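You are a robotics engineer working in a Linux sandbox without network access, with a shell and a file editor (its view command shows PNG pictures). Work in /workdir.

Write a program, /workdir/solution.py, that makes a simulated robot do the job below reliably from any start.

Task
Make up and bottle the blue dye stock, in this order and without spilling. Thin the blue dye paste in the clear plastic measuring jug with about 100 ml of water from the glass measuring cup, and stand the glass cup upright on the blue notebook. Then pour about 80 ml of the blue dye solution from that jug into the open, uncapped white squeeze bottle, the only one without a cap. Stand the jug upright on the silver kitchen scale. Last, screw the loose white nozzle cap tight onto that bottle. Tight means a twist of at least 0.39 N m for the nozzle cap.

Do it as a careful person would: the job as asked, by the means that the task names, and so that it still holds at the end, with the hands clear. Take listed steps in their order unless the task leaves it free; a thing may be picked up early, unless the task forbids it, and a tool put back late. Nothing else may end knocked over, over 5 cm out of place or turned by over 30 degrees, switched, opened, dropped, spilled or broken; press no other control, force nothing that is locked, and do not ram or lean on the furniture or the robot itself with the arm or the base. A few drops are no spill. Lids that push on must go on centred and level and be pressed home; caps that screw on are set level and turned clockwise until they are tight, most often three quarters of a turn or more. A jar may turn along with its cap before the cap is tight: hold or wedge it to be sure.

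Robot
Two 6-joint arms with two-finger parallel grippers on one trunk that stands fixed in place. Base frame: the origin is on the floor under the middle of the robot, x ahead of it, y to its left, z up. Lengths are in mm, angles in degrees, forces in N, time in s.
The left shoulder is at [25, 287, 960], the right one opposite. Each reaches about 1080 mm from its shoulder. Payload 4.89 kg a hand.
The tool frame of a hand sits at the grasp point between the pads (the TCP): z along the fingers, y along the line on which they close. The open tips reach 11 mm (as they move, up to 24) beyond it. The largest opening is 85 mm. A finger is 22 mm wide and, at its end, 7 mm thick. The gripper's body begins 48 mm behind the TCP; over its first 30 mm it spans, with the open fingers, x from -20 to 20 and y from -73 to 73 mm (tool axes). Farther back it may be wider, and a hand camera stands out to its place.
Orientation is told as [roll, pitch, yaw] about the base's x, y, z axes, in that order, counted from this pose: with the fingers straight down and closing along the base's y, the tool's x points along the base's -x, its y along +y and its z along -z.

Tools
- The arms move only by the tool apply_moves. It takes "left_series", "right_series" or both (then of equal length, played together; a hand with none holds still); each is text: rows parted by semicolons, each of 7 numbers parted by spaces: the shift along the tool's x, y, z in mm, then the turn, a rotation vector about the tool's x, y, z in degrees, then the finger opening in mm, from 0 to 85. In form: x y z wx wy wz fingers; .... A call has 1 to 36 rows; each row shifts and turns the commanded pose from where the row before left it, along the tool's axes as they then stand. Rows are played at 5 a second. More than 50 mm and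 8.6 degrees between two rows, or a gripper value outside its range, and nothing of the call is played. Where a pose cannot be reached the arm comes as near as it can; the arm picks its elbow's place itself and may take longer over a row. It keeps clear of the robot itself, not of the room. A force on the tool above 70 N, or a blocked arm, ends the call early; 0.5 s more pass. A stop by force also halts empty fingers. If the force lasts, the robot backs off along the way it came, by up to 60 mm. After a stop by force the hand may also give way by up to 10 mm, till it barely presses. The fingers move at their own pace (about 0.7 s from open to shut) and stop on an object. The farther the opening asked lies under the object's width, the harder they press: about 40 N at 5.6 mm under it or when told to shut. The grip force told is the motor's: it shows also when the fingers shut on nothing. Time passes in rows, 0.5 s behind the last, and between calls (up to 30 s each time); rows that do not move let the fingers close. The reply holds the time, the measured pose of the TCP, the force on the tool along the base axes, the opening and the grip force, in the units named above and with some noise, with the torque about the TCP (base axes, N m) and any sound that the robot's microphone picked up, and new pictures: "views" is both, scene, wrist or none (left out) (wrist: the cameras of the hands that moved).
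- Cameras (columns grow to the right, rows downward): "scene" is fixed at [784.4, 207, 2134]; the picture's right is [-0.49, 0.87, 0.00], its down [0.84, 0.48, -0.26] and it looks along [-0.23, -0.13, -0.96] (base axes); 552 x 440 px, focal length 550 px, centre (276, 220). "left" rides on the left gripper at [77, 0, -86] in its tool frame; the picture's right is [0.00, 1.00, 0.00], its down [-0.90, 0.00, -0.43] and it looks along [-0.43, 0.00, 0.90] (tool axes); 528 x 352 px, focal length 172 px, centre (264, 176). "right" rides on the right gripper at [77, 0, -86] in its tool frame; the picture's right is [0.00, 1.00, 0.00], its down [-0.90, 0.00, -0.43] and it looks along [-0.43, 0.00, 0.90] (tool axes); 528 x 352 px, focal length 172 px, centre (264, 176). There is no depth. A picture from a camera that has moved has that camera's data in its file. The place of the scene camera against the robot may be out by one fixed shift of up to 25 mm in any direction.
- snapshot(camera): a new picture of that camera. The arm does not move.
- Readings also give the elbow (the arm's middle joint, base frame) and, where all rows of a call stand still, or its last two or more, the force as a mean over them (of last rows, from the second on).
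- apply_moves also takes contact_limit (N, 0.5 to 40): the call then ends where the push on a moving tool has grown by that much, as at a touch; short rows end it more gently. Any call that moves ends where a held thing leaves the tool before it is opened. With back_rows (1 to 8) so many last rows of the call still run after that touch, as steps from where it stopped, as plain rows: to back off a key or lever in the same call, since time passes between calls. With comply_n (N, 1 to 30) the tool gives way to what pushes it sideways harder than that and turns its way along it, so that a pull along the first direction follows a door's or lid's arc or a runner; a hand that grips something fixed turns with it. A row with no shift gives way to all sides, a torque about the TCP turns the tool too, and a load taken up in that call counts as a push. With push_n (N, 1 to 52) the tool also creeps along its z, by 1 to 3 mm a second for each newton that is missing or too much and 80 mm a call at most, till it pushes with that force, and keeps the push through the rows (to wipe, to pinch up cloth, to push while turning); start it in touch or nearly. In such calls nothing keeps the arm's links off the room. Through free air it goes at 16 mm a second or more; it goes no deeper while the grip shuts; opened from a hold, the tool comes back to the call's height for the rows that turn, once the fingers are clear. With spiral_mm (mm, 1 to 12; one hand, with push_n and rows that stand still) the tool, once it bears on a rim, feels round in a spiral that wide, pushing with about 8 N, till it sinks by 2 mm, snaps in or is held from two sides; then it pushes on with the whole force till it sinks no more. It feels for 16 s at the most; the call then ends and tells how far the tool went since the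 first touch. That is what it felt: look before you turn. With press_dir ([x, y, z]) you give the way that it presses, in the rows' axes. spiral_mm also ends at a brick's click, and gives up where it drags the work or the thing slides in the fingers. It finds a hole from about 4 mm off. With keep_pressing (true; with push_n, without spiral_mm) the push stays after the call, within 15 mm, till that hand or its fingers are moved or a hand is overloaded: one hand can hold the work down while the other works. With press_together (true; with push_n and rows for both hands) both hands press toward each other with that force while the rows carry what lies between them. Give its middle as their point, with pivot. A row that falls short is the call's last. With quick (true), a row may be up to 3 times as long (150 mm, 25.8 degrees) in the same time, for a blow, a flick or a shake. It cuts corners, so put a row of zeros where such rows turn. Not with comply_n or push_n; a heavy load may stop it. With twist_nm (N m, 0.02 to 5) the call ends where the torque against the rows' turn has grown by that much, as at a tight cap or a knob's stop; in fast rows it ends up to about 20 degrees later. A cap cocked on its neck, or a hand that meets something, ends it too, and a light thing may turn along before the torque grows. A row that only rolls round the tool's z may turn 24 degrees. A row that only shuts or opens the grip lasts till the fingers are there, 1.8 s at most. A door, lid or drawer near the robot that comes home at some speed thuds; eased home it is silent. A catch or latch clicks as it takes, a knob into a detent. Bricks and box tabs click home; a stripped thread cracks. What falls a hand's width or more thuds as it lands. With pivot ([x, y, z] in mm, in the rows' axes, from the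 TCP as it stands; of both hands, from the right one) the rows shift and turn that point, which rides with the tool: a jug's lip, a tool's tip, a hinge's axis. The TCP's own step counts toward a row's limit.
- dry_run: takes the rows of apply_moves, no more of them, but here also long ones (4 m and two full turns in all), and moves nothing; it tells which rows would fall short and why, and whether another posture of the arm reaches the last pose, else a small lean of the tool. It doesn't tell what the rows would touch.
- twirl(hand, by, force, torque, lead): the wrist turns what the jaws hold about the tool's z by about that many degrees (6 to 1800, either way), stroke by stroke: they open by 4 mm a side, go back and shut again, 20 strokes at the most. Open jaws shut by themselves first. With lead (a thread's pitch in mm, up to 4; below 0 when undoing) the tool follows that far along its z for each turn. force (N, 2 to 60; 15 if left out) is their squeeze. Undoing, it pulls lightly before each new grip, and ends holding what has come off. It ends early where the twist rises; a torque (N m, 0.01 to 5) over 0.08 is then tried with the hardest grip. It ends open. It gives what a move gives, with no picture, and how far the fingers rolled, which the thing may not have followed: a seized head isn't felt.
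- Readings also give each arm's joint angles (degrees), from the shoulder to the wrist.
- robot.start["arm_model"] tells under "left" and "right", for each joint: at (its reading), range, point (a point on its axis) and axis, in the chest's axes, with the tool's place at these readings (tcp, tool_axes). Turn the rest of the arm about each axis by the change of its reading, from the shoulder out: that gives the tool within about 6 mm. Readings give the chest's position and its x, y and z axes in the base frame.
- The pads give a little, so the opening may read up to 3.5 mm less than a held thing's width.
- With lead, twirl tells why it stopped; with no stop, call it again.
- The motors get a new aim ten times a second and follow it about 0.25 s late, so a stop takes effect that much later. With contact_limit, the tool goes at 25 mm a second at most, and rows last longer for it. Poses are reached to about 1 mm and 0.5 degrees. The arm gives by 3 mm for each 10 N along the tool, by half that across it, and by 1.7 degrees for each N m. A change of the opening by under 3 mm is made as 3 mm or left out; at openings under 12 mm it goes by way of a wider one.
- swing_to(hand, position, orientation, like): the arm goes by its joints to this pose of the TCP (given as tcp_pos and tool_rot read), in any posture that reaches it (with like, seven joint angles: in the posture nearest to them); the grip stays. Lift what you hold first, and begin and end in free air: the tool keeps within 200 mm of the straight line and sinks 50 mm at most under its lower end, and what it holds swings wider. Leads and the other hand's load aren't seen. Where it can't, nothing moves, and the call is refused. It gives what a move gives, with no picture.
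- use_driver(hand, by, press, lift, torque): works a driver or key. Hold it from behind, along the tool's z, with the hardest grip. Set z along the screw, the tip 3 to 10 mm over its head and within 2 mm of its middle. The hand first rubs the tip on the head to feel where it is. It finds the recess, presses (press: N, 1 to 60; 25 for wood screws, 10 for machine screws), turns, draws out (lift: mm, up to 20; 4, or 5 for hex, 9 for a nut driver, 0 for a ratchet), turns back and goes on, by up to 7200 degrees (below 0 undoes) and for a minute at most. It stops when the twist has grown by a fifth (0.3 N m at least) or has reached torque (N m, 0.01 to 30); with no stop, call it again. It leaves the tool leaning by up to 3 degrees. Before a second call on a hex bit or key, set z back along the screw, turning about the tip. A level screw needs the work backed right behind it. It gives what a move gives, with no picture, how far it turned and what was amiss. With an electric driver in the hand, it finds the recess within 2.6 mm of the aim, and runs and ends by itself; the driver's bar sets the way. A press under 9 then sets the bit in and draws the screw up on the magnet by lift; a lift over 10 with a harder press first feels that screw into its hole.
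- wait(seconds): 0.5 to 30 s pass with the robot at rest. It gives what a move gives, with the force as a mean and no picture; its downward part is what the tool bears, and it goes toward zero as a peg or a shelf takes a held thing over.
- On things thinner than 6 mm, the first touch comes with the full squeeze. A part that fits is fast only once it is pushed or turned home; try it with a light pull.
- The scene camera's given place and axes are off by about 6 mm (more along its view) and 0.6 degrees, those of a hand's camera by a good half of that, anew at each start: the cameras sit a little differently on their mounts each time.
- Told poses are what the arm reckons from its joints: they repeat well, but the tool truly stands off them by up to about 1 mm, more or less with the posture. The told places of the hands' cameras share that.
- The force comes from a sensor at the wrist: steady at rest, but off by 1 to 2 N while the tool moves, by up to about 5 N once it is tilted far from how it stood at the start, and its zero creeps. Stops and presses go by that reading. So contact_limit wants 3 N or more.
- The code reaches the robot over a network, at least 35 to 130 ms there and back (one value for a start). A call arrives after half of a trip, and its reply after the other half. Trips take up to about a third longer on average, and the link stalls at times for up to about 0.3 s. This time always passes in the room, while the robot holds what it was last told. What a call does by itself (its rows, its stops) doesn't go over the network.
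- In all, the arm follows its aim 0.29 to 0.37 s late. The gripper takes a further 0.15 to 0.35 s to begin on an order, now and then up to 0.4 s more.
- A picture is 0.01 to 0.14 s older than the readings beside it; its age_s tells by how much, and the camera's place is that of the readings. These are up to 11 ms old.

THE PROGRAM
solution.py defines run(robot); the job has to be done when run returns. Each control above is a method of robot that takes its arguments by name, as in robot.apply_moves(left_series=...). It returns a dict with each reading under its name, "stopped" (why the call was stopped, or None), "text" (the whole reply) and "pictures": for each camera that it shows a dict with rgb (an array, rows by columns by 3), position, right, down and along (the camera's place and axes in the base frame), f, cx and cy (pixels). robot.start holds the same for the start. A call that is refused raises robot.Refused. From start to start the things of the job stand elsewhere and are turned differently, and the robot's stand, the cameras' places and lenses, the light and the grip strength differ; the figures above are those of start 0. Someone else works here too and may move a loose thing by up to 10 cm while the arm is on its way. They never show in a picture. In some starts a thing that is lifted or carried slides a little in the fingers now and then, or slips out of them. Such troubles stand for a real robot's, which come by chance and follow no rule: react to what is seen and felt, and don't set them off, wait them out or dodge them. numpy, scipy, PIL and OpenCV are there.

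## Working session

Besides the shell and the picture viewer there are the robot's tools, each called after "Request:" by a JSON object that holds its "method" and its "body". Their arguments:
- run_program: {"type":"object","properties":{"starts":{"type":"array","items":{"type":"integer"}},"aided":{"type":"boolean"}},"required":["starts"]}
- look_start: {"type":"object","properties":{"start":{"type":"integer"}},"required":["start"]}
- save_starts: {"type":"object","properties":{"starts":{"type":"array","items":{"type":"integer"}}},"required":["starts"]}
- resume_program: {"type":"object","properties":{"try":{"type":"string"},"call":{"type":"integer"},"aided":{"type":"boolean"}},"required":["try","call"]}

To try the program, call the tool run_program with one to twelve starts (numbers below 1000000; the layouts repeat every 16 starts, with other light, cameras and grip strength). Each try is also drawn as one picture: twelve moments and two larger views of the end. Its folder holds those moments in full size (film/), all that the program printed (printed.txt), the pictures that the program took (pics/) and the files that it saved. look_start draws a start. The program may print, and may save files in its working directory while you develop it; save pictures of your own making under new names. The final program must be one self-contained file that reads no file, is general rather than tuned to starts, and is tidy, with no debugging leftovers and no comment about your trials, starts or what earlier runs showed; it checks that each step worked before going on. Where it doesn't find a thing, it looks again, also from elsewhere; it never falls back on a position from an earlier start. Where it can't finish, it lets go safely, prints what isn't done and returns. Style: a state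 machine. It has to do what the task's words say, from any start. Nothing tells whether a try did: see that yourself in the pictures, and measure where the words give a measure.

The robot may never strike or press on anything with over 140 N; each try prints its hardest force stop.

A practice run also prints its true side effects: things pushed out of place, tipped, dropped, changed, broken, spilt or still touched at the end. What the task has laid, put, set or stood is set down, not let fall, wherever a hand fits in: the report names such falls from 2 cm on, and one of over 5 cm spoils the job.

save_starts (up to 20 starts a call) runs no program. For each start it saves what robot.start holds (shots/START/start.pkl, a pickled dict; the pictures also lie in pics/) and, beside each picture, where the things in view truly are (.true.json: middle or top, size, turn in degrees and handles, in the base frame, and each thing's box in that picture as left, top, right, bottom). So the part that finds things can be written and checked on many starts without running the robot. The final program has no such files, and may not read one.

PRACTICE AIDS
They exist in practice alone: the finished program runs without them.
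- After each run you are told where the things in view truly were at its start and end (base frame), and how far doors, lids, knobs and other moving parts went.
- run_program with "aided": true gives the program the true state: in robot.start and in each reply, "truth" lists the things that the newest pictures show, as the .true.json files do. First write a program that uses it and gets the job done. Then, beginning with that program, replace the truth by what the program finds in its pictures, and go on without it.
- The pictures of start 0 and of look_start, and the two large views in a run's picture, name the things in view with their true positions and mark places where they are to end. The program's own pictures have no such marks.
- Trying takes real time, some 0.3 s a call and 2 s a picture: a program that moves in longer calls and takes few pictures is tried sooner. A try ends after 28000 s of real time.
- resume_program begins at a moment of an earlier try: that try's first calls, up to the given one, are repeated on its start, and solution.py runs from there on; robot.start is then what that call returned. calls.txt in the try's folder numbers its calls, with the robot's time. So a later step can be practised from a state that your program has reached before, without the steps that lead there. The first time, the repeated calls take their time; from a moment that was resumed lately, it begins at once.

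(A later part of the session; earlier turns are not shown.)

```bash
cd /workdir && ls -la . src dev | head -80 && wc -l src/*.py && cat build.sh
```

```text
.:
total 124
drwxr-xr-x  9 agent agent  4096 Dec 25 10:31 .
drwxr-xr-x 22 root  root   4096 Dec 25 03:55 ..
-rwxr-xr-x  1 agent agent   240 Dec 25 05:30 build.sh
drwxr-xr-x  2 agent agent  4096 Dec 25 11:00 dev
drwxr-xr-x  2 agent agent  4096 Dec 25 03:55 pics
drwxr-xr-x 45 agent agent  4096 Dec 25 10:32 runs
drwxr-xr-x 18 agent agent  4096 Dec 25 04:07 shots
-rw-r--r--  1 agent agent 83016 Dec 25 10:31 solution.py
drwxr-xr-x  2 agent agent  4096 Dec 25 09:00 src
drwxr-xr-x  2 agent agent  4096 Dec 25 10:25 src_v2
drwxr-xr-x  3 agent agent  4096 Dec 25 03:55 start0

dev:
total 16284
drwxr-xr-x 2 agent agent    4096 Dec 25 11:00 .
drwxr-xr-x 9 agent agent    4096 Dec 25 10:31 ..
-rw-r--r-- 1 agent agent 1440178 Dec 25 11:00 a.png
-rw-r--r-- 1 agent agent   22802 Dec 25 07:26 a_core_v1.txt
-rw-r--r-- 1 agent agent 1974848 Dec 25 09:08 b.png
-rw-r--r-- 1 agent agent    3138 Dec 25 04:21 ba.py
-rw-r--r-- 1 agent agent    5132 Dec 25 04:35 base.py
-rw-r--r-- 1 agent agent   18295 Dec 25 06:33 c_task_v1.txt
-rw-r--r-- 1 agent agent    1486 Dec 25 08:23 cache.py
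-rw-r--r-- 1 agent agent     637 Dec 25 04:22 cal.pkl
-rw-r--r-- 1 agent agent     799 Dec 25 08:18 calib.py
-rw-r--r-- 1 agent agent     726 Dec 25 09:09 capm.py
-rw-r--r-- 1 agent agent  296053 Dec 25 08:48 cases.pkl
-rw-r--r-- 1 agent agent     790 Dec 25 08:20 crop.py
-rw-r--r-- 1 agent agent    2551 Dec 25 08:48 d.py
-rw-r--r-- 1 agent agent    1618 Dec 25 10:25 data.py
-rw-r--r-- 1 agent agent   25004 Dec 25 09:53 dryprog.py
-rw-r--r-- 1 agent agent     362 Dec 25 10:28 ed.py
-rw-r--r-- 1 agent agent    2110 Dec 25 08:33 ev.py
-rw-r--r-- 1 agent agent    4841 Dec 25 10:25 fake.py
-rw-r--r-- 1 agent agent    2358 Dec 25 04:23 fing.py
-rw-r--r-- 1 agent agent    2572 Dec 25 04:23 fing2.py
-rwxr-xr-x 1 agent agent     263 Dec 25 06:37 fk.sh
-rw-r--r-- 1 agent agent     216 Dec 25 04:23 fm.npy
-rw-r--r-- 1 agent agent    1867 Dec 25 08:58 held.py
-rw-r--r-- 1 agent agent    1301 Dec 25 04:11 kin.py
-rw-r--r-- 1 agent agent    6013 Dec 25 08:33 learn.py
-rw-r--r-- 1 agent agent    1366 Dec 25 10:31 lg.py
-rw-r--r-- 1 agent agent    8066 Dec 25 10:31 logger.py
-rw-r--r-- 1 agent agent     851 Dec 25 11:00 lv.py
-rw-r--r-- 1 agent agent 3324410 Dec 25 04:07 m0.png
-rw-r--r-- 1 agent agent 2927410 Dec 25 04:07 m1.png
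-rw-r--r-- 1 agent agent 3161210 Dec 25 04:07 m2.png
-rw-r--r-- 1 agent agent 3254499 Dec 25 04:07 m3.png
-rw-r--r-- 1 agent agent    1535 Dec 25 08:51 mean.py
-rw-r--r-- 1 agent agent    1012 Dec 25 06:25 mont.py
-rw-r--r-- 1 agent agent    9418 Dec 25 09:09 mounts.pkl
-rw-r--r-- 1 agent agent    9418 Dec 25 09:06 mounts_old.pkl
-rw-r--r-- 1 agent agent    1752 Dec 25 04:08 p1.py
-rw-r--r-- 1 agent agent    1259 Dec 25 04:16 p2.py
-rw-r--r-- 1 agent agent    3153 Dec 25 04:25 p3.py
-rw-r--r-- 1 agent agent    2762 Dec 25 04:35 p4.py
-rw-r--r-- 1 agent agent    3708 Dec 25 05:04 p5.py
-rw-r--r-- 1 agent agent    2127 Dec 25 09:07 rg.py
-rw-r--r-- 1 agent agent     667 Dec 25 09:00 rg_par.py
-rw-r--r-- 1 agent agent    1812 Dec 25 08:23 scan.py
-rw-r--r-- 1 agent agent     860 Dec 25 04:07 show.py
-rw-r--r-- 1 agent agent     979 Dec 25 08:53 sv.py
-rw-r--r-- 1 agent agent    4194 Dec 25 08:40 tab.py
-rw-r--r-- 1 agent agent    1425 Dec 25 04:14 u.py
-rwxr-xr-x 1 agent agent     246 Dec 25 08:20 vs.sh

src:
total 88
drwxr-xr-x 2 agent agent  4096 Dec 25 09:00 .
drwxr-xr-x 9 agent agent  4096 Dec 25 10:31 ..
-rw-r--r-- 1 agent agent 23843 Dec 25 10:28 a_core.py
-rw-r--r-- 1 agent agent 18302 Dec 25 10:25 b_vision.py
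-rw-r--r-- 1 agent agent 32805 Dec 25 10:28 c_task.py
  509 src/a_core.py
  325 src/b_vision.py
  620 src/c_task.py
 1454 total
#!/bin/sh
# usage: build.sh [overlay...]
cd /workdir; f="src/a_core.py src/b_vision.py src/c_task.py"
for o in "$@"; do f="$f dev/$o.py"; done
cat $f > solution.py; python3 -m py_compile solution.py && wc -l solution.py; rm -rf __pycache__
```

```bash
cd /workdir && cat src/a_core.py
```

```text
"""Thin the blue dye paste, bottle 80 ml of it and cap the bottle.

Lengths are in mm, angles in degrees, volumes in ml.  A pose is a 4 x 4 matrix in the base frame.
The frame of a vessel lies in the middle of its bottom, with z up its axis and x toward its spout.
"""
import copy
import itertools
import math
from collections import Counter, namedtuple

import cv2
import numpy as np
from numpy.linalg import inv, norm
from scipy import ndimage
from scipy.spatial.transform import Rotation

COUNTER = 900.0         # height of the work top
CLUTTER = 62.0          # low things that are not looked for stay under this height
TALL = 260.0            # the height of things that may stand around the work area
FREE_AHEAD = 350.0      # nothing stands nearer to the robot than this
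WATER_ML = 100.0
DYE_ML = 80.0
PASTE_ML = 27.0
CAP_TORQUE = 0.55       # N m, with a margin over the 0.39 that counts as tight
HANDS = ("left", "right")


class Trouble(Exception):
    """A step did not work out."""


class Dropped(Trouble):
    """The thing in the hand has left it."""


# ---------------------------------------------------------------- geometry

def vec(*values):
    return np.array(values, float)


def heading(angle):
    return vec(math.cos(math.radians(angle)), math.sin(math.radians(angle)), 0)


def pose_of(position=(0, 0, 0), rotation=np.eye(3)):
    pose = np.eye(4)
    pose[:3, :3], pose[:3, 3] = rotation, position
    return pose


def shift(x, y, z):
    return pose_of((x, y, z))


def turn(axis, angle):
    return pose_of(rotation=Rotation.from_euler(axis, angle, degrees=True).as_matrix())


def nudge(step):
    """The pose for a shift (first three numbers) and a rotation vector (last three)."""
    return pose_of(step[:3], Rotation.from_rotvec(step[3:6], degrees=True).as_matrix())


def step_between(a, b):
    """The shift and rotation vector that lead from pose a to pose b, in the axes of a."""
    delta = inv(a) @ b
    return np.r_[delta[:3, 3], Rotation.from_matrix(delta[:3, :3]).as_rotvec(degrees=True)]


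def standing(x, y, yaw=0.0, z=COUNTER):
    return shift(x, y, z) @ turn("z", yaw)


def raised(pose, by):
    return shift(0, 0, by) @ pose


def place(pose, points):
    return np.asarray(points, float) @ pose[:3, :3].T + pose[:3, 3]


def yaw_of(pose):
    return math.degrees(math.atan2(pose[1, 0], pose[0, 0]))


def tilt_of(pose):
    return math.degrees(math.acos(min(1.0, pose[2, 2])))


def wrap(angle):
    return (angle + 180.0) % 360.0 - 180.0


def apart(a, b):
    """Level distance between two poses."""
    return norm(a[:2, 3] - b[:2, 3])


def ring(radius, z, angles):
    a = np.radians(angles)
    return np.column_stack(np.broadcast_arrays(radius * np.cos(a), radius * np.sin(a), z))


def blend(a, b, fractions):
    """Poses on the straight line from a to b.  The turn about the vertical is kept apart from the
    rest of the rotation, so that a thing that is upright at both ends stays upright in between."""
    t = np.asarray(fractions, float)[:, None]
    quat = Rotation.from_matrix(b[:3, :3] @ a[:3, :3].T).as_quat()
    twist = wrap(2 * math.degrees(math.atan2(quat[2], quat[3])))
    swing = Rotation.from_matrix((turn("z", -twist) @ b)[:3, :3] @ a[:3, :3].T).as_rotvec()
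    spin = Rotation.from_rotvec(t * vec(0, 0, twist), degrees=True) * Rotation.from_rotvec(t * swing)
    poses = np.tile(np.eye(4), (len(t), 1, 1))
    poses[:, :3, :3] = spin.as_matrix() @ a[:3, :3]
    poses[:, :3, 3] = a[:3, 3] + t * (b[:3, 3] - a[:3, 3])
    return poses


def line(a, b):
    """A path of closely spaced poses from a to b."""
    step = step_between(a, b)
    return blend(a, b, np.linspace(0, 1, 2 + int(max(norm(step[:3]) / 12, norm(step[3:]) / 5))))


DOWN = turn("y", 180)   # fingers straight down, closing along y


# ---------------------------------------------------------------- the arms

SHOULDER = vec(60, 420, 960)    # on the first joint's axis of the left arm; the right one is its mirror image
UPPER_ARM, FOREARM, WRIST_OFFSET, WRIST_LINK, TOOL_LENGTH = 425.0, 392.0, 134.0, 100.0, 242.0
JOINT_RANGE = np.array([[-100, 100], [-60, 105], [9, 158], [-60, 267], [14, 166], [-171, 171]], float)
UP = vec(0, 0, 1)


def posture(hand, poses):
    """Joint angles (NaN where out of reach) and centres of spheres along the arm, for tool poses."""
    side = vec(1, 1 if hand == "left" else -1, 1)
    x, z, tcp = (poses[:, :3, k] * side for k in (0, 2, 3))
    wrist = tcp - TOOL_LENGTH * z - SHOULDER
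    with np.errstate(invalid="ignore"):
        pan = np.arctan2(wrist[:, 1], wrist[:, 0]) + np.arcsin(WRIST_OFFSET / np.hypot(*wrist[:, :2].T))
        out = np.column_stack([np.cos(pan), np.sin(pan), 0 * pan])
        across = np.cross(UP, out)
        pitch = np.arctan2(-(z * out).sum(1), -z[:, 2])
        link = np.cos(pitch)[:, None] * out - np.sin(pitch)[:, None] * UP
        end = wrist + WRIST_OFFSET * across - WRIST_LINK * link
        reach, height = (end * out).sum(1), end[:, 2]
        bend = np.arccos((reach ** 2 + height ** 2 - UPPER_ARM ** 2 - FOREARM ** 2) / (2 * UPPER_ARM * FOREARM))
        lift = np.arctan2(reach, height) - np.arctan2(FOREARM * np.sin(bend), UPPER_ARM + FOREARM * np.cos(bend))
        joints = np.degrees(np.column_stack([
            -pan, lift, bend, lift + bend - pitch, np.arccos(-(z * across).sum(1)),
            np.arctan2((x * np.cross(z, link)).sum(1), -(x * link).sum(1))]))
    elbow = UPPER_ARM * (np.sin(lift)[:, None] * out + np.cos(lift)[:, None] * UP)
    centres = [elbow + t * (end - elbow) for t in np.linspace(0, 1, 7)]
    centres += [end - d * across for d in (70, 140)] + [wrist - 50 * link]
    centres += [t * elbow - 138 * across for t in (0.5, 0.75, 1.0)]
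    return joints, (np.stack(centres, 1) + SHOULDER) * side


ARM_RADII = vec(70, 55, 50, 50, 50, 50, 55, 52, 55, 50, 65, 65, 75)     # the first seven make the forearm


def slack(joints):
    """Per pose, how many degrees the tightest joint is from its limit; negative where out of reach."""
    room = np.minimum(joints - JOINT_RANGE[:, 0], JOINT_RANGE[:, 1] - joints).min(1)
    return np.nan_to_num(room, nan=-99.0)


def fingertip(opening):
    """How far the fingertips reach beyond the TCP."""
    return 24.0 - 13.0 * (opening / 85.0) ** 2.4


def hand_spheres(opening):
    """The gripper with its camera as spheres (x, y, z, radius) in the tool frame."""
    tip, half, share = fingertip(opening), opening / 2, opening / 85.0
    knuckle, crank = vec(half + 21, tip - 53), vec(50 + 7 * share, -65 - 22 * share)
    spheres = [(82, 0, -97, 25), (52, 0, -115, 16), (0, 0, -105, 39), (0, 0, -135, 40), (0, 0, -170, 44),
               (0, 0, -205, 46), (0, 0, -245, 54)]
    for x, y in itertools.product((-1, 1), repeat=2):
        spheres += [(4 * x, y * (half + 7), tip - back, 8) for back in (8, 20, 32)]
        spheres += [(8 * x, y * r, z, 13) for r, z in (knuckle, (knuckle + crank) / 2, crank)]
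        spheres += [(8 * x, 18 * y, -70, 24), (-40, 11 * y, 9 * x - 101, 18)]
    return np.array(spheres, float)


# ---------------------------------------------------------------- the things

# outside: height, radii of rim and foot, reach and height of the spout's lip, reach of the handle;
# inside: height of the floor, radius at height 0, its growth with height, reach of the edge that pours
Vessel = namedtuple("Vessel", "height rim foot lip lip_height handle floor bore taper weir")
CUP = Vessel(86.0, 39.5, 32.0, 47.5, 85.0, 66.0, 5.0, 29.0, 0.085, 39.0)
JUG = Vessel(112.0, 55.5, 40.0, 65.3, 109.0, 91.0, 2.0, 38.3, 0.122, 62.0)
BOTTLE_RADIUS, BOTTLE_SHOULDER, BOTTLE_HEIGHT, NECK_RADIUS = 25.5, 140.0, 161.0, 17.0
CAPPED_HEIGHT = 188.0
CAP_RADIUS, CAP_SKIRT, CAP_HEIGHT = 19.0, 12.0, 34.0
NOTEBOOK_HEIGHT, SCALE_HEIGHT = 13.0, 18.0


def filled(vessel, level):
    """The volume in an upright vessel up to a level."""
    low, high = (vessel.bore + vessel.taper * z for z in (vessel.floor, level))
    return math.pi * (high ** 3 - low ** 3) / (3000 * vessel.taper)


def holds(vessel, tilt):
    """The most that stays in a vessel that is tilted toward its spout."""
    z, lean = np.arange(vessel.floor + 0.5, vessel.height), math.radians(tilt)
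    radius = vessel.bore + vessel.taper * z
    shore = np.clip((vessel.weir - ((vessel.height - z) * math.cos(lean) + 2.5) / math.sin(lean)) / radius, -1, 1)
    return (radius ** 2 * (np.arccos(shore) - shore * np.sqrt(1 - shore ** 2))).sum() / 1000


def vessel_spheres(vessel):
    """The wall, spout and handle of a vessel as small spheres in its own frame."""
    size, parts = 6.0, []
    for t in np.linspace(0, 1, 7):
        radius = vessel.foot + t * (vessel.rim - vessel.foot) - size + 1
        z = size - 1 + t * (vessel.height - 2 * size + 2)
        parts.append(ring(radius, z, np.arange(0, 360, 20)))
        parts.append([(radius + t * (vessel.lip - vessel.rim - 2), 0, z), (size - vessel.handle, 0, max(z, 30))])
    centres = np.vstack(parts)
    return np.column_stack([centres, np.full(len(centres), size)])


CAP_SPHERES = np.array([(*p, 7.0) for p in ring(CAP_RADIUS - 6, 6, np.arange(0, 360, 45))])


def post(centre, radius, top):
    """An upright cylinder that stands on the counter: x, y, radius, height of its top."""
    return centre[0], centre[1], radius, top


def vessel_posts(vessel, pose):
    top = pose[2, 3] + vessel.height
    handle, spout = place(pose, [(15 - vessel.handle, 0, 0), (vessel.lip - 14, 0, 0)])
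    return [post(pose[:3, 3], vessel.rim, top), post(handle, 17, top), post(spout, 15, top)]


def bottle_posts(pose, height=BOTTLE_HEIGHT):
    return [post(pose[:3, 3], BOTTLE_RADIUS, COUNTER + BOTTLE_SHOULDER + 3),
            post(pose[:3, 3], CAP_RADIUS, COUNTER + height)]


def gap_to_posts(centres, radii, posts):
    """Per pose, the least distance of spheres (centres: poses x spheres x 3) from posts."""
    gap, (x, y, z) = np.full(centres.shape[:2], np.inf, "f"), np.moveaxis(centres, 2, 0).astype("f", order="C")
    for post_x, post_y, radius, top in np.float32(posts):
        level, above = np.sqrt((x - post_x) ** 2 + (y - post_y) ** 2) - radius, z - top
        outside = np.sqrt(np.maximum(level, 0) ** 2 + np.maximum(above, 0) ** 2)
        gap = np.minimum(gap, outside + np.minimum(np.maximum(level, above), 0))
    return np.minimum((gap - radii).min(1), 500)


def gap_to_spheres(centres, radii, others):
    """Per pose, the least distance of spheres from other spheres (rows of x, y, z, radius)."""
    gap, (x, y, z) = np.full(centres.shape[:2], np.inf, "f"), np.moveaxis(centres, 2, 0).astype("f", order="C")
    low, high = centres.min((0, 1)) - 150, centres.max((0, 1)) + 150
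    others = np.float32(others[((others[:, :3].T + others[:, 3]).T > low).all(1) & ((others[:, :3].T - others[:, 3]).T < high).all(1)])
    for group in np.array_split(others, 1 + len(others) * gap.size // 100000):
        a, b, c, radius = group.T[..., None, None]
        gap = np.minimum(gap, (np.sqrt((x - a) ** 2 + (y - b) ** 2 + (z - c) ** 2) - radius).min(0, initial=500))
    return (gap - radii).min(1)


# ---------------------------------------------------------------- moving

BRISK, CARRY, GENTLE = (45.0, 8.0), (18.0, 4.5), (8.0, 2.5)     # mm and degrees a row
# grasp: the tool's pose in the thing's frame; width: of the thing there; opening: of the fingers around it
Load = namedtuple("Load", "name spheres grasp width opening")


def segment(a, b):
    return np.linspace(a, b, 2 + int(norm(b - a) / 12))


def find_way(start, goal, free, tries=300):
    """The corners of a way from start to goal, or None.  Two trees grow toward each other
    from the ends; free tells how many points at the beginning of a segment can be passed."""
    def passable(a, b):
        return free(segment(a, b)) == len(segment(a, b))

    def straightened(corners):
        points = np.vstack([segment(a, b)[:-1:2] for a, b in zip(corners, corners[1:])] + [corners[-1]])
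        kept = [0]
        while kept[-1] < len(points) - 1:
            later = range(len(points) - 1, kept[-1] + 1, -1)
            kept.append(next((i for i in later if passable(points[kept[-1]], points[i])), kept[-1] + 1))
        return list(points[kept])

    if passable(start, goal):
        return [start, goal]
    random, trees = np.random.default_rng(0), ([[start]], [[goal]])
    for attempt in range(tries):
        aim = start + random.choice([0, 0.25, 0.5, 0.75, 1]) * (goal - start)
        aim, branches = aim + random.normal(0, random.choice([40, 90, 160]), len(aim)), [None, None]
        for side in (attempt % 2, 1 - attempt % 2):
            branch = min(trees[side], key=lambda branch: norm(branch[-1] - aim))
            points = segment(branch[-1], aim)
            count = free(points)
            if count == len(points) or count > 2:
                branch = branch + [points[-1 if count == len(points) else count - 2]]
                trees[side].append(branch)
            branches[side], aim = branch, branch[-1]
        if count == len(points):
            return straightened(straightened(branches[0] + branches[1][-2::-1])[::-1])[::-1]
    return None


class Arm:
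    """One arm: its readings, what it holds, and motion that keeps clear of the known things."""

    def __init__(self, cell, hand):
        self.cell, self.hand = cell, hand
        self.order = 85.0       # the opening asked of the fingers
        self.spread = None      # the opening with which the fingers came in around a thing, while they are there
        self.load = None
        self.misses = []        # tool poses at which something has gone wrong

    def reading(self, name):
        return np.array(self.cell.readings[f"{self.hand}_{name}"], float)

    @property
    def pose(self):
        rotation = Rotation.from_euler("xyz", self.reading("tool_rot"), degrees=True).as_matrix()
        return pose_of(self.reading("tcp_pos"), rotation) @ DOWN

    @property
    def opening(self):
        return float(np.clip(self.reading("grip_width"), 0, 85))

    @property
    def joints(self):
        return np.delete(self.reading("joint angles"), 2)

    @property
    def other(self):
        return next(arm for arm in self.cell.arms.values() if arm is not self)

    @property
    def held_pose(self):
        return self.pose @ inv(self.load.grasp)

    def body(self, poses, opening=None, load=None):
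        """Centres and radii of the spheres of hand, load and arm at tool poses."""
        load = load or self.load
        spheres = hand_spheres(opening or (load.width if load else self.opening))
        if load:
            spheres = np.vstack([spheres, np.c_[place(inv(load.grasp), load.spheres[:, :3]), load.spheres[:, 3]]])
        links = np.nan_to_num(posture(self.hand, poses)[1], nan=5000.0)
        centres = spheres[:, :3] @ poses[:, :3, :3].transpose(0, 2, 1) + poses[:, None, :3, 3]
        return np.concatenate([centres, links], 1), np.r_[spheres[:, 3], ARM_RADII]

    def spheres(self, poses=None, load=None):
        """The room that the arm takes up now, or along some poses, as rows of x, y, z, radius."""
        centres, radii = self.body(self.pose[None] if poses is None else poses, load=load)
        return np.column_stack([centres.reshape(-1, 3), np.tile(radii, len(centres))])

    def gaps(self, poses, opening=None, load=None, ignore=(), floor=COUNTER + CLUTTER, avoid=None):
        """Per pose, four clearances: from things, from a floor level, from the other arm (or from the
        spheres in avoid), and between the hand and its own forearm.  The arms get a wider berth."""
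        centres, radii = self.body(poses, opening, load)
        avoid = self.other.spheres() if avoid is None else avoid
        lowest = np.where(centres[..., 0] + radii > FREE_AHEAD, centres[..., 2] - radii, 2000.0).min(1)
        hand = len(radii) - len(ARM_RADII)
        own = np.min([norm(centres[:, :hand] - centres[:, [k]], axis=2) - radii[:hand] - radii[k]
                      for k in range(hand, hand + 7, 2)], axis=(0, 2))
        return np.column_stack([gap_to_posts(centres, radii, self.cell.obstacles(ignore)), lowest - floor + 20,
                                gap_to_spheres(centres, radii, avoid) - 10, own - 14])

    def strain(self, poses, **clearance):
        """Per pose, a cost for being near the joints' limits, things or earlier misses; infinite if impossible."""
        joints = posture(self.hand, poses)[0]
        room, gap = slack(joints), np.full(len(poses), -1.0)
        if (room > 1).any():
            gap[room > 1] = self.gaps(poses[room > 1], **clearance).min(1)
        cost = 2 * np.maximum(0, 18 - room) + np.maximum(0, 35 - gap) + 6 * np.maximum(0, 12 - gap)
        cost += np.fmax(0, 42 - joints[:, 2])       # a nearly straight elbow leaves little reach in hand
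        for miss in self.misses:
            turned = Rotation.from_matrix(miss[:3, :3].T @ poses[:, :3, :3]).magnitude()
            cost += 50 * np.maximum(0, 1 - turned - norm(poses[:, :3, 3] - miss[:3, 3], axis=1) / 100)
        return np.where(gap > 2, cost, np.inf)

    def effort(self, poses):
        """Per pose, a cost for the joints' way there."""
        return np.nan_to_num(np.abs(posture(self.hand, poses)[0] - self.joints)).sum(1) / 20

    def play(self, rows, **options):
        """Play rows of shifts and turns; returns why the call was stopped, or None."""
        series = "; ".join(" ".join(f"{v:.3f}" for v in (*row, self.order)) for row in rows)
        stopped = self.cell.call("apply_moves", **{f"{self.hand}_series": series}, **options)["stopped"]
        if self.load and ("left the tool" in (stopped or "") or self.opening < self.load.width - 6):
            name, pose, self.load = self.load.name, self.held_pose, None
            self.cell.things[name] = standing(*pose[:2, 3], yaw_of(pose))
            raise Dropped(f"the {name} slipped out of the {self.hand} hand")
        return stopped

    def follow(self, path, speed=BRISK, touch=None):
        """Go along a path with a soft start and stop.  With touch (N) the move may end at a contact,
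        and the result tells whether it did."""
        path = np.concatenate([self.pose[None], path])
        self.cell.last_aim = self, path[-1]
        turns = Rotation.from_matrix(path[:-1, :3, :3].transpose(0, 2, 1) @ path[1:, :3, :3]).magnitude()
        lengths = np.maximum(norm(np.diff(path[:, :3, 3], axis=0), axis=1) / speed[0], np.degrees(turns) / speed[1])
        along = np.r_[0, np.cumsum(lengths + 1e-6)]
        ends = np.linspace(0, along[-1], 1 + math.ceil(along[-1] / 32))
        for begin, end in zip(ends, ends[1:]):
            count = math.ceil(end - begin) + (3 if end - begin > 1 else 1)
            ramp = np.minimum(1, (np.minimum(np.arange(count), np.arange(count)[::-1]) + 1) / 3)
            index = np.interp(begin + (end - begin) * np.cumsum(ramp) / ramp.sum(), along, np.arange(len(path)))
            whole = np.minimum(index.astype(int), len(path) - 2)
            poses = [self.pose] + [blend(path[i], path[i + 1], [t])[0] for i, t in zip(whole, index - whole)]
            rows = np.array([step_between(a, b) for a, b in zip(poses, poses[1:])])
            rows /= np.maximum(1, np.maximum(norm(rows[:, :3], axis=1) / 49.5, norm(rows[:, 3:], axis=1) / 8.5))[:, None]
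            stopped = self.play(rows, **({"contact_limit": touch} if touch else {}))
            if stopped and touch:
                return True
            if stopped:
                raise Trouble(f"the {self.hand} arm was stopped: {stopped}")
            if norm(self.pose[:3, 3] - poses[-1][:3, 3]) > 20:
                raise Trouble(f"the {self.hand} arm fell short of its path")
        return False

    def move(self, goal, speed=BRISK, touch=None):
        return self.follow(line(self.pose, goal)[1:], speed, touch)

    def settle(self, goal, tolerance=0.6):
        """Take out what is left of the distance to a goal."""
        for _ in range(2):
            step = step_between(self.pose, goal)
            if norm(step[:3]) < tolerance and norm(step[3:]) < tolerance / 2:
                break
            self.move(goal, GENTLE)

    def roll_to(self, angle):
        """Turn the last joint alone; a higher angle leaves more room for turning clockwise."""
        by = (self.joints[5] if self.hand == "left" else -self.joints[5]) - angle
        self.follow(np.array([self.pose @ turn("z", a) for a in np.linspace(0, by, 30)[1:]]))

    def grip(self, opening):
        self.order = opening
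        self.play(np.zeros((3, 6)))

    def let_go(self):
        """Open the fingers and draw them out the way they came in, as far as the arm's reach allows."""
        if self.load:
            self.cell.things[self.load.name], self.load = self.held_pose, None
        self.grip(self.spread)
        self.spread = None
        way = line(self.pose, self.pose @ shift(0, 0, -70))
        self.follow(way[np.cumprod(slack(posture(self.hand, way)[0]) > 1) > 0], CARRY)

    def plan(self, goal, **clearance):
        """The straight legs of a way to a goal with room to spare, or None.  Near its ends the way
        may be as close to things as the ends themselves are.  It is sought among points of five
        numbers: the position, an extra turn about the vertical, and the share of the turn to the goal."""
        ends = np.array([self.pose, goal])
        room, end_gaps = slack(posture(self.hand, ends)[0]), self.gaps(ends, **clearance)
        if room[1] <= 0 or end_gaps[1].min() < 0:
            return None
        scale = vec(1, 1, 1, 2.4, 2.4 * norm(step_between(*ends)[3:]) + 1)

        def poses_at(points):
            points = points / scale
            poses = blend(*ends, points[:, 4].clip(0, 1))
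            poses[:, :3, :3] = Rotation.from_rotvec(points[:, 3:4] * UP, degrees=True).as_matrix() @ poses[:, :3, :3]
            poses[:, :3, 3] = points[:, :3]
            return poses

        def free(points):
            poses = poses_at(points)
            joints = posture(self.hand, poses)[0]
            distance = norm(poses[:, None, :3, 3] - ends[:, :3, 3], axis=2)
            smooth = np.abs(np.diff(joints, axis=0, prepend=joints[:1])).max(1) < 30
            count = np.cumprod(smooth & (slack(joints) > np.minimum(4, (room - 1.5 + 0.03 * distance).min(1)))).sum()
            wanted = np.minimum(margin, (end_gaps - 1.5 + margin / 150 * distance[:count, :, None]).min(1))
            return count and np.cumprod((self.gaps(poses[:count], **clearance) >= wanted).all(1)).sum()

        def roll_on_way_to(point):
            return np.nansum(np.abs(np.diff(posture(self.hand, poses_at(segment(first, point)))[0][:, 5])))

        first = vec(*ends[0, :3, 3], 0, 0)
        last = min((vec(*goal[:3, 3], extra, 1) * scale for extra in (0, 360, -360)), key=roll_on_way_to)
        for margin in (22.0, 9.0):
            corners = find_way(first, last, free)
            if corners:
                return [poses_at(segment(a, b)) for a, b in zip(corners, corners[1:])]
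        return None

    def travel(self, goals, **clearance):
        """Go to the first of some goals to which a clear way is found, and return it."""
        for goal in goals:
            self.cell.last_aim = self, goal
            legs = self.plan(goal, **clearance)
            if legs:
                for leg in legs:
                    self.follow(leg[1:], CARRY if self.load else BRISK)
                return goal
        raise Trouble(f"no clear way for the {self.hand} arm")

    def park(self):
        """Withdraw the hand to the robot's side of the counter."""
        side = 1 if self.hand == "left" else -1
        rests = [standing(x, side * y, z=z) @ DOWN for x, y, z in ((360, 400, 1200), (400, 300, 1260))]
        if min(apart(self.pose, rest) for rest in rests) > 10:
            self.travel(rests)
        if self.order < 85 and not self.load:
            self.grip(85)
```

```bash
cd /workdir && cat src/b_vision.py
```

```text
# ---------------------------------------------------------------- pictures

CAMERA = vec(77, 0, -86)    # in the tool frame
NOMINAL_MOUNT = shift(*CAMERA) @ turn("y", -25.47) @ turn("z", 90)


class Picture:
    """A picture with its camera, whose axes are right, down and along the view.  Its layers hold the
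    logarithms of brightness and of colour ratios, and NaN where something is in the way."""

    def __init__(self, shot, pose=np.eye(4)):
        self.pose, self.focal, self.centre = pose, float(shot["f"]), vec(shot["cx"], shot["cy"]) - 0.5
        red, green, blue = np.moveaxis(cv2.GaussianBlur(np.float32(shot["rgb"]), (0, 0), 0.6) + 16, 2, 0)
        self.layers = {"bright": np.log((red + green + blue) / 3), "blue": np.log(2 * blue / (red + green)),
                       "white": np.log((red + blue) / (2 * green)), "red": np.log(2 * red / (green + blue))}
        self.grey = np.sqrt((red + green + blue) / 3)

    @property
    def eye(self):
        return self.pose[:3, 3]

    def project(self, points):
        local = (points - self.eye) @ self.pose[:3, :3]
        return self.centre + self.focal * local[..., :2] / np.maximum(local[..., 2:], 1.0)

    def sample(self, layer, columns, rows):
        return cv2.remap(self.layers[layer], np.float32(columns), np.float32(rows), cv2.INTER_LINEAR, borderValue=math.nan)

    def values(self, layer, points):
        """What a layer shows at rows of points."""
        return self.sample(layer, *np.moveaxis(self.project(points), 2, 0))

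    def hide(self, spheres):
        """Blank out what spheres may cover."""
        mask, depths = np.zeros(self.grey.shape, np.uint8), (spheres[:, :3] - self.eye) @ self.pose[:3, 2]
        for pixel, radius, depth in zip(self.project(spheres[:, :3]), spheres[:, 3], depths):
            if depth > 1.5 * radius:
                cv2.circle(mask, [int(v) for v in pixel], round(1.2 * self.focal * radius / depth), 1, -1)
        for layer in self.layers.values():
            layer[mask > 0] = np.nan


# A curve on a thing, and what a layer shows across it.  The taps weigh three samples: to the right of
# the curve, on it and to its left, width (mm) apart; a ring that runs anticlockwise has its inside to the left.
# Of the two weights, one is for a view from straight above and one for a view aslant.
# A curve that faces is turned about the thing's axis so that x points to the camera.
Curve = namedtuple("Curve", "points taps layer width weights faces", defaults=("bright", 0, (1, 1), False))
MORE, LESS, RIDGE, GROOVE = (-1, 0, 1), (1, 0, -1), (-0.5, 1, -0.5), (0.5, -1, 0.5)
EDGE, LINE = (-1.5, 0, 1.5), (-0.75, 1.5, -0.75)    # these count with either sign
CLEAR = {"bright": 0.04, "blue": 0.04, "white": 0.01, "red": 0.02}       # what counts as a clear contrast


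def match(picture, curves, poses, blur=0.0):
    """For each pose, how well the curves show in the picture (up to 1), and which share of them is in view.
    Contrast along a curve counts against it."""
    x, y, z = ((picture.eye - poses[:, None, :3, 3]) @ poses[:, :3, :3])[:, 0].T
    facing = poses @ nudges(np.degrees(np.arctan2(y, x))[:, None] * vec(0, 0, 0, 0, 0, 1))
    aslant = np.interp(np.degrees(np.arctan2(np.hypot(x, y), z)), (4, 12), (0, 1))
    weights = np.array([curve.weights for curve in curves]) @ [1 - aslant, aslant]
    frames = [np.float32(inv(picture.pose) @ frame)[:, :3].transpose(1, 0, 2) for frame in (poses, facing)]
    total, seen = np.zeros((2, len(poses)))
    for curve, weight in zip(curves, weights / weights.sum(0)):
        if not weight.any():
            continue
        local = frames[curve.faces] @ np.float32(np.c_[curve.points, np.ones(len(curve.points))].T)
        scale = picture.focal / np.maximum(local[2], 1)
        pixels = local[:2] * scale + np.float32(picture.centre)[:, None, None]
        tangents = np.gradient(pixels, axis=2)
        tangents *= np.maximum(1.2, max(curve.width, blur) * scale) / (np.sqrt((tangents ** 2).sum(0)) + 1e-6)
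        across, along = (sum(tap * picture.sample(curve.layer, *(pixels + side * way))
                             for side, tap in zip((-1, 0, 1), curve.taps) if tap)
                         for way in (np.array([tangents[1], -tangents[0]]), tangents))
        contrast = across / (np.abs(across) + 2 * np.abs(along) + CLEAR[curve.layer])
        contrast = 1.3 * np.abs(contrast) - 0.3 if curve.taps in (EDGE, LINE) else contrast
        visible = np.isfinite(contrast)
        total += weight * np.where(visible, contrast, 0).mean(1)
        seen += weight * visible.mean(1)
    return total, seen


def nudges(steps):
    poses = np.tile(np.eye(4), (len(steps), 1, 1))
    poses[:, :3, :3], poses[:, :3, 3] = Rotation.from_rotvec(steps[:, 3:], degrees=True).as_matrix(), steps[:, :3]
    return poses


def climb(score, pose, spread, stiffness=0.0):
    """The pose with the highest score near a pose, and that score.  It is shifted and turned in its own
    axes by about the spread (six numbers); the stiffness draws it back toward where it began."""
    random, free = np.random.default_rng(0), np.flatnonzero(spread)
    mean, cover = np.zeros(len(free)), np.eye(len(free))
    for _ in range(4 + 3 * len(free)):
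        draws = mean + random.standard_normal((60 * len(free), len(free))) @ np.linalg.cholesky(cover).T
        steps = np.zeros((len(draws), 6))
        steps[:, free] = draws
        poses = pose @ nudges(steps * spread)
        scores = score(poses) - stiffness * (draws ** 2).sum(1)
        best = draws[np.argsort(-scores)[:6 * len(free)]]
        mean, cover = best.mean(0), 0.15 * cover + (best - best.mean(0)).T @ (best - best.mean(0)) / len(best)
    return poses[scores.argmax()], scores.max()


def stroke(a, b, count=8):
    return np.linspace(a, b, count)


def finger_curves():
    """Outlines of the open gripper against a bright ground, in the tool frame."""
    lines = [stroke((8.64, 48.5, 11.67), (8.64, 43.6, 11.67), 6), stroke((5.6, 42.63, 11.67), (-7.5, 42.63, 11.67)),
             stroke((-10.54, 42.63, 8.7), (-10.54, 42.63, -23), 16), stroke((11.05, 14.5, -47.88), (11.05, 8.8, -47.88)),
             stroke((11.05, 6.8, -48.15), (11.05, 1.5, -49.57), 6)]
    return [Curve(points * (1, side, 1), taps, weights=(len(points),) * 2)
            for points in lines for side, taps in ((1, LESS), (-1, MORE))]


def true_mount(pictures):
    """Where the camera sits on the hand, from the outline of the open fingers in its pictures."""
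    mean = copy.copy(pictures[0])
    mean.pose, mean.layers = np.eye(4), {"bright": np.mean([picture.grey for picture in pictures], 0) / 30}
    curves, mount = finger_curves(), NOMINAL_MOUNT
    for spread in (vec(5, 5, 5, 0, 0, 0), vec(1.5, 1.5, 1.5, 0.3, 0.3, 0.3)):
        mount = climb(lambda mounts: match(mean, curves, inv(mounts))[0], mount, spread, 0.001)[0]
    return mount


# ---------------------------------------------------------------- finding things

def circle(radius, z, count=24, x=0.0, y=0.0):
    return ring(radius, z, np.linspace(0, 360, count, endpoint=False)) + (x, y, 0)


def spouted(radius, z, reach, droop, spread, angles=np.arange(-180, 180, 9)):
    """A rim that is drawn out to a spout, over about an angle to either side."""
    share = np.exp(-(angles / spread) ** 2)
    return ring(radius + (reach - radius) * share, z - droop * share, angles)


def sides(x, y, z, inset=0.0):
    """The four sides of a level rectangle between two x and two y, without the ends at the corners."""
    corners = np.array([(x[0], y[0], z), (x[1], y[0], z), (x[1], y[1], z), (x[0], y[1], z)], float)
    ends = zip(corners, np.roll(corners, -1, 0))
    return [stroke(a + inset * (b - a), b + inset * (a - b), 6) for a, b in ends]


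def flanks(radius, low, high, top_radius=None):
    """The two sides of an upright cylinder or cone, as a camera on its x axis sees them."""
    side = stroke(ring(radius, low, [83])[0], ring(top_radius or radius, high, [83])[0], 10)
    return [side, side[::-1] * (1, -1, 1)]


# The look of a thing: its curves, the step (mm) and the number of yaws with which it is sought (none for
# a round thing), and the least score at which it counts as seen.
Look = namedtuple("Look", "curves step yaws least")
NEAR_SIDE, FAR_SIDE = range(-60, 61, 12), range(120, 241, 12)
CUP_RIM, JUG_RIM, SPOUT = (39.6, 83, 48.6, 0, 20), (55.1, 112, 63.8, 3.2, 15.3), np.arange(-24, 25, 4)
SCALE_EDGES = sides((-126, 91), (-84, 84), SCALE_HEIGHT, 0.12)      # about the middle of its pan
LOOKS = {
    "cup": Look([
        Curve(spouted(*CUP_RIM, SPOUT), LESS, "bright", 1.5, (1.5, 0.3)),
        Curve(spouted(*CUP_RIM), LESS, "bright", 3, (3, 1.5)),                      # the glass looks dark edge-on
        Curve(spouted(*CUP_RIM), EDGE, "bright", 1.5, (1, 2)),
        Curve(ring(39.5, 81, NEAR_SIDE), GROOVE, "bright", 3, (0, 1), True),
        Curve(circle(31, 52), MORE, "bright", 6, (1.5, 0)),                         # its bottom is clear
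        Curve(ring(35, 45, NEAR_SIDE), LESS, "bright", 6, (0, 0.7), True),
        *(Curve(side, LESS, "bright", 6, (0, 0.3), True) for side in flanks(33, 5, 78, 40)),
        Curve(circle(5, 72, 8, -58.5), LESS, "bright", 6, (0, 1.5)),                  # the bend of the handle
        Curve(circle(5, 79, 8, -59.5), LESS, "bright", 3, (0.4, 0))], 3, 1, 0.35),
    "jug": Look([
        Curve(spouted(*JUG_RIM), RIDGE, "bright", 5, (2.5, 2.5)),
        Curve(spouted(*JUG_RIM), RIDGE, "bright", 2.5, (1.5, 1.5)),
        Curve(spouted(*JUG_RIM, SPOUT), RIDGE, "bright", 3.5, (1, 1)),
        Curve(circle(40, 16), MORE, "white", 7, (1.5, 1.5)),                        # the dye
        *(Curve(side, MORE, "white", 4, (0.5, 0.2)) for side in sides((-84, -60), (-11, 11), 105)[::2])], 3, 1, 0.4),
    "bottle": Look([
        Curve(circle(25.5, 140), MORE, "white", 3, (1.5, 0)),                       # the shoulder
        Curve(circle(25.5, 140), EDGE, "bright", 1.5, (1, 0)),
        Curve(circle(14.7, 161), EDGE, "bright", 1.5, (1, 0.5)),                  # the open mouth
        Curve(circle(12, 161), LESS, "red", 6, (1.5, 0)),
        Curve(ring(25.5, 140, NEAR_SIDE), MORE, "bright", 1.5, (0, 1), True),
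        Curve(ring(23, 2, NEAR_SIDE), LESS, "bright", 3, (0, 1), True),             # the bottom
        Curve(ring(23, 2, FAR_SIDE), RIDGE, "bright", 6, (0, 0.5), True),
        *(Curve(side, EDGE, "bright", 1.5, (0, 1), True) for side in flanks(25.2, 5, 135)),
        *(Curve(side, MORE, "white", 5, (0, 1), True) for side in flanks(25.2, 5, 135))], 3, 0, 0.3),
    "cap": Look([
        Curve(circle(18.5, 11), MORE, "white", 4, (1.5, 1.5)),
        Curve(circle(18.5, 12), MORE, "bright", 1.5, (1.5, 1.5)),
        Curve(circle(5, 14, 8), LESS, "bright", 2, (1.3, 0)),                       # the nozzle
        Curve(circle(4, 19, 8), LESS, "bright", 5, (0, 1.3))], 3, 0, 0.3),
    "notebook": Look([
        Curve(side, MORE, "blue", 4) for side in sides((-75, 75), (-104, 104), NOTEBOOK_HEIGHT, 0.08)], 14, 24, 0.5),
    "scale": Look([
        *(Curve(side, MORE, "white", 5) for side in SCALE_EDGES),
        *(Curve(side, EDGE, "bright", 4, (0.7, 0.7)) for side in SCALE_EDGES),
        *(Curve(side, LESS, "white", 8, (0.5, 0.5)) for side in sides((-116, -91), (-30, 30), SCALE_HEIGHT, 0.12)),
        Curve(circle(7, SCALE_HEIGHT, 8, -104, -55), GROOVE, "bright", 4, (0.7, 0.7))], 12, 24, 0.4),    # display, button
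}
CLOSE_UP = np.arange(-180, 180, 6)
IN_HAND = {
    "cup": [Curve(spouted(38.6, 82.5, 48.5, 0, 20, CLOSE_UP), LINE, "bright", 2, (3, 3)),
            Curve(spouted(40.1, 82.5, 49, 0, 20, CLOSE_UP), EDGE, "bright", 1, (1.5, 1.5)),
            Curve(ring(39, 83.5, NEAR_SIDE), GROOVE, "bright", 2.8, (1.5, 1.5), True),
            Curve(circle(4, 72, 8, -57.6), LESS, "bright", 4)],
    "jug": [Curve(spouted(*JUG_RIM, CLOSE_UP), RIDGE, "bright", 3, (2, 2)),
            Curve(spouted(*JUG_RIM, SPOUT), RIDGE, "bright", 3, (0.5, 0.5))],
    "cap": [Curve(circle(17.1, 12), MORE, "bright", 2, (1.5, 1.5)),
            Curve(ring(18.1, 12, range(-125, 126, 10)), MORE, "bright", 0.8, (3, 3), True),
            Curve(ring(18.2, 12, FAR_SIDE), MORE, "bright", 0.8, (0.7, 0.7), True),
            Curve(ring(19.1, 0, NEAR_SIDE), EDGE, "bright", 0.8, (1, 1), True),
            Curve(ring(2.6, 33.6, NEAR_SIDE[::2]), MORE, "bright", 0.8, (0.7, 0.7), True),      # the nozzle
            Curve(ring(4.8, 15.6, NEAR_SIDE[::2]), LESS, "bright", 0.8, (0.5, 0.5), True),
            *(Curve(side, LESS, "bright", 0.8, (0.4, 0.4), True) for side in flanks(4.3, 16, 30, 2.7))],
}


def likeness(pictures, curves, poses, blur=0.0):
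    """For each pose, how much some pictures look as they would with a thing there."""
    total, seen = np.zeros((2, len(poses)))
    for picture in pictures:
        near = np.flatnonzero((np.abs(picture.project(poses[:, :3, 3]) / picture.centre - 1) < 1.4).all(1))
        for part in (near[i:i + 1000] for i in range(0, len(near), 1000)):
            score, share = match(picture, curves, poses[part], blur)
            total[part] += score
            seen[part] += share
    return 1.3 * total / (seen + 0.3)


def sightings(pictures, look, spots, count, belief=None):
    """The likeliest poses of a thing that stands near one of some spots, as pairs of score and pose.
    A pose scores less the farther it is from a belief."""
    def score(poses, blur=0.0):
        doubt = 0 if belief is None else (norm(poses[:, :2, 3] - belief[:2, 3], axis=1) / 1000
                                          + 0.03 * bool(look.yaws) * (1 - poses[:, :2, 0] @ belief[:2, 0]))
        return likeness(pictures, look.curves, poses, blur) - doubt

    def placed(spots, yaws):
        turns = np.arange(yaws)[:, None] * vec(0, 0, 360 / yaws)
        return nudges(np.c_[np.repeat(spots, yaws, 0), np.tile(turns, (len(spots), 1))])

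    poses, found = placed(spots, look.yaws or 1), []
    scores = score(poses, 0.6 * look.step)
    for _ in range(count):
        pose = poses[scores.argmax()]
        scores[norm(poses[:, :2, 3] - pose[:2, 3], axis=1) < 4 * look.step] = -1
        if look.yaws == 1:
            turned = pose @ placed(grid(0, (4.5, 4.5), 1.5), 45)
            pose = turned[score(turned).argmax()]
        found.append(climb(score, pose, vec(0.5 * look.step, 0.5 * look.step, 0, 0, 0, 6 * bool(look.yaws)))[::-1])
    return sorted(found, key=lambda sighting: -sighting[0])


def grid(centre, reach, step):
    """Points around a centre, as far as a reach along x and along y."""
    return np.array(list(itertools.product(*(np.arange(-r, r + 1, step) for r in reach), [0]))) + centre


def capped_bottles(pictures):
    """The poses of the bottles that bear a red tip."""
    found = []
    for picture in pictures:
        redness = picture.layers["red"] - np.nanmedian(picture.layers["red"])
        for pixel in cv2.connectedComponentsWithStats(np.uint8(redness > 0.6))[3][1:]:
            ray = picture.pose[:3, :3] @ np.r_[(pixel - picture.centre) / picture.focal, 1]
            tip = picture.eye + ray * (COUNTER + CAPPED_HEIGHT - 10 - picture.eye[2]) / ray[2]
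            if all(norm(tip[:2] - pose[:2, 3]) > 25 for pose in found):
                score, pose = sightings(pictures, LOOKS["bottle"], grid((*tip[:2], COUNTER), (9, 9), 3), 1)[0]
                found += [pose] if score > 0.27 else []
    return found


def slipped(picture, name, tool, grasp):
    """The grasp with which a thing lies between the fingers, and its score.  From the grasp given the
    thing may have slid and turned along the pads, and given way a little otherwise; that grasp is
    kept unless another one fits clearly better."""
    def score(poses):
        return likeness([picture], IN_HAND[name], poses @ inv(grasp))

    steps = np.array([(x, 0, z, 0, a, 0) for x, z, a in itertools.product(range(-12, 13, 2), range(-16, 17, 2), range(-15, 16, 3))])
    starts = tool @ nudges(steps)
    scores = score(starts) - 0.0003 * (steps ** 2).sum(1)
    fits = [climb(score, start, vec(2, 0.7, 2, 0.7, 2, 0.7), 0.004) for start in (tool, starts[scores.argmax()])]
    pose, best = fits[int(fits[1][1] > fits[0][1] + 0.05)]
    before = score(tool[None])[0]
    return (grasp @ inv(pose) @ tool, best) if best > max(before + 0.08, 0.3) else (grasp, before)


# ---------------------------------------------------------------- levels

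BOTTLE_BORE, BOTTLE_FLOOR = 24.0, 2.0


def facing(picture, pose):
    """The heading from a thing toward the camera, in the thing's frame."""
    x, y, _ = place(inv(pose), picture.eye)
    return math.degrees(math.atan2(y, x))


def jug_content(picture, pose):
    """The volume in the standing jug, from the height of the far edge of the blue surface."""
    heights = np.arange(-6, 70, 0.5)
    angles = facing(picture, pose) + np.arange(120, 241, 4)
    points = np.array([ring(JUG.bore + JUG.taper * h, h, angles) for h in heights])
    profile = np.median(picture.values("blue", place(pose, points)), axis=1)
    drop = -ndimage.gaussian_filter1d(profile, 3, order=1)
    return filled(JUG, heights[drop.argmax()])


def bottle_content(picture, pose):
    """The volume in the bottle.  Through its near wall show three zones: the side of the liquid,
    its paler top, and the empty part; the level is the one that tells them apart best."""
    heights, angles = np.arange(0, BOTTLE_SHOULDER - 10, 0.5), facing(picture, pose) + np.arange(-50, 51, 4)
    points = np.array([ring(BOTTLE_BORE, h, angles) for h in heights])
    blue = picture.values("blue", place(pose, points))
    blue -= np.median(blue[-80:], axis=0)
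    sight = points - place(inv(pose), picture.eye)
    chord = -2 * (sight[..., :2] * points[..., :2]).sum(2) / (sight[..., :2] ** 2).sum(2)
    leaves = points[..., 2] + chord * sight[..., 2]     # the height at which each sight line meets the far wall
    best = (0.0, 0.0, 0.0)
    for level in heights[12:160]:
        side, wall = (points[..., 2] < level) & (points[..., 2] > 3), leaves > level
        zones = [blue[side], blue[(points[..., 2] >= level) & ~wall], blue[wall]]
        explained = sum(zone.sum() ** 2 / max(len(zone), 1) for zone in zones)
        best = max(best, (explained, level, zones[0].mean()))
    return math.pi * BOTTLE_BORE ** 2 * (best[1] - BOTTLE_FLOOR) / 1000 if best[2] > 0.08 else 0.0
```

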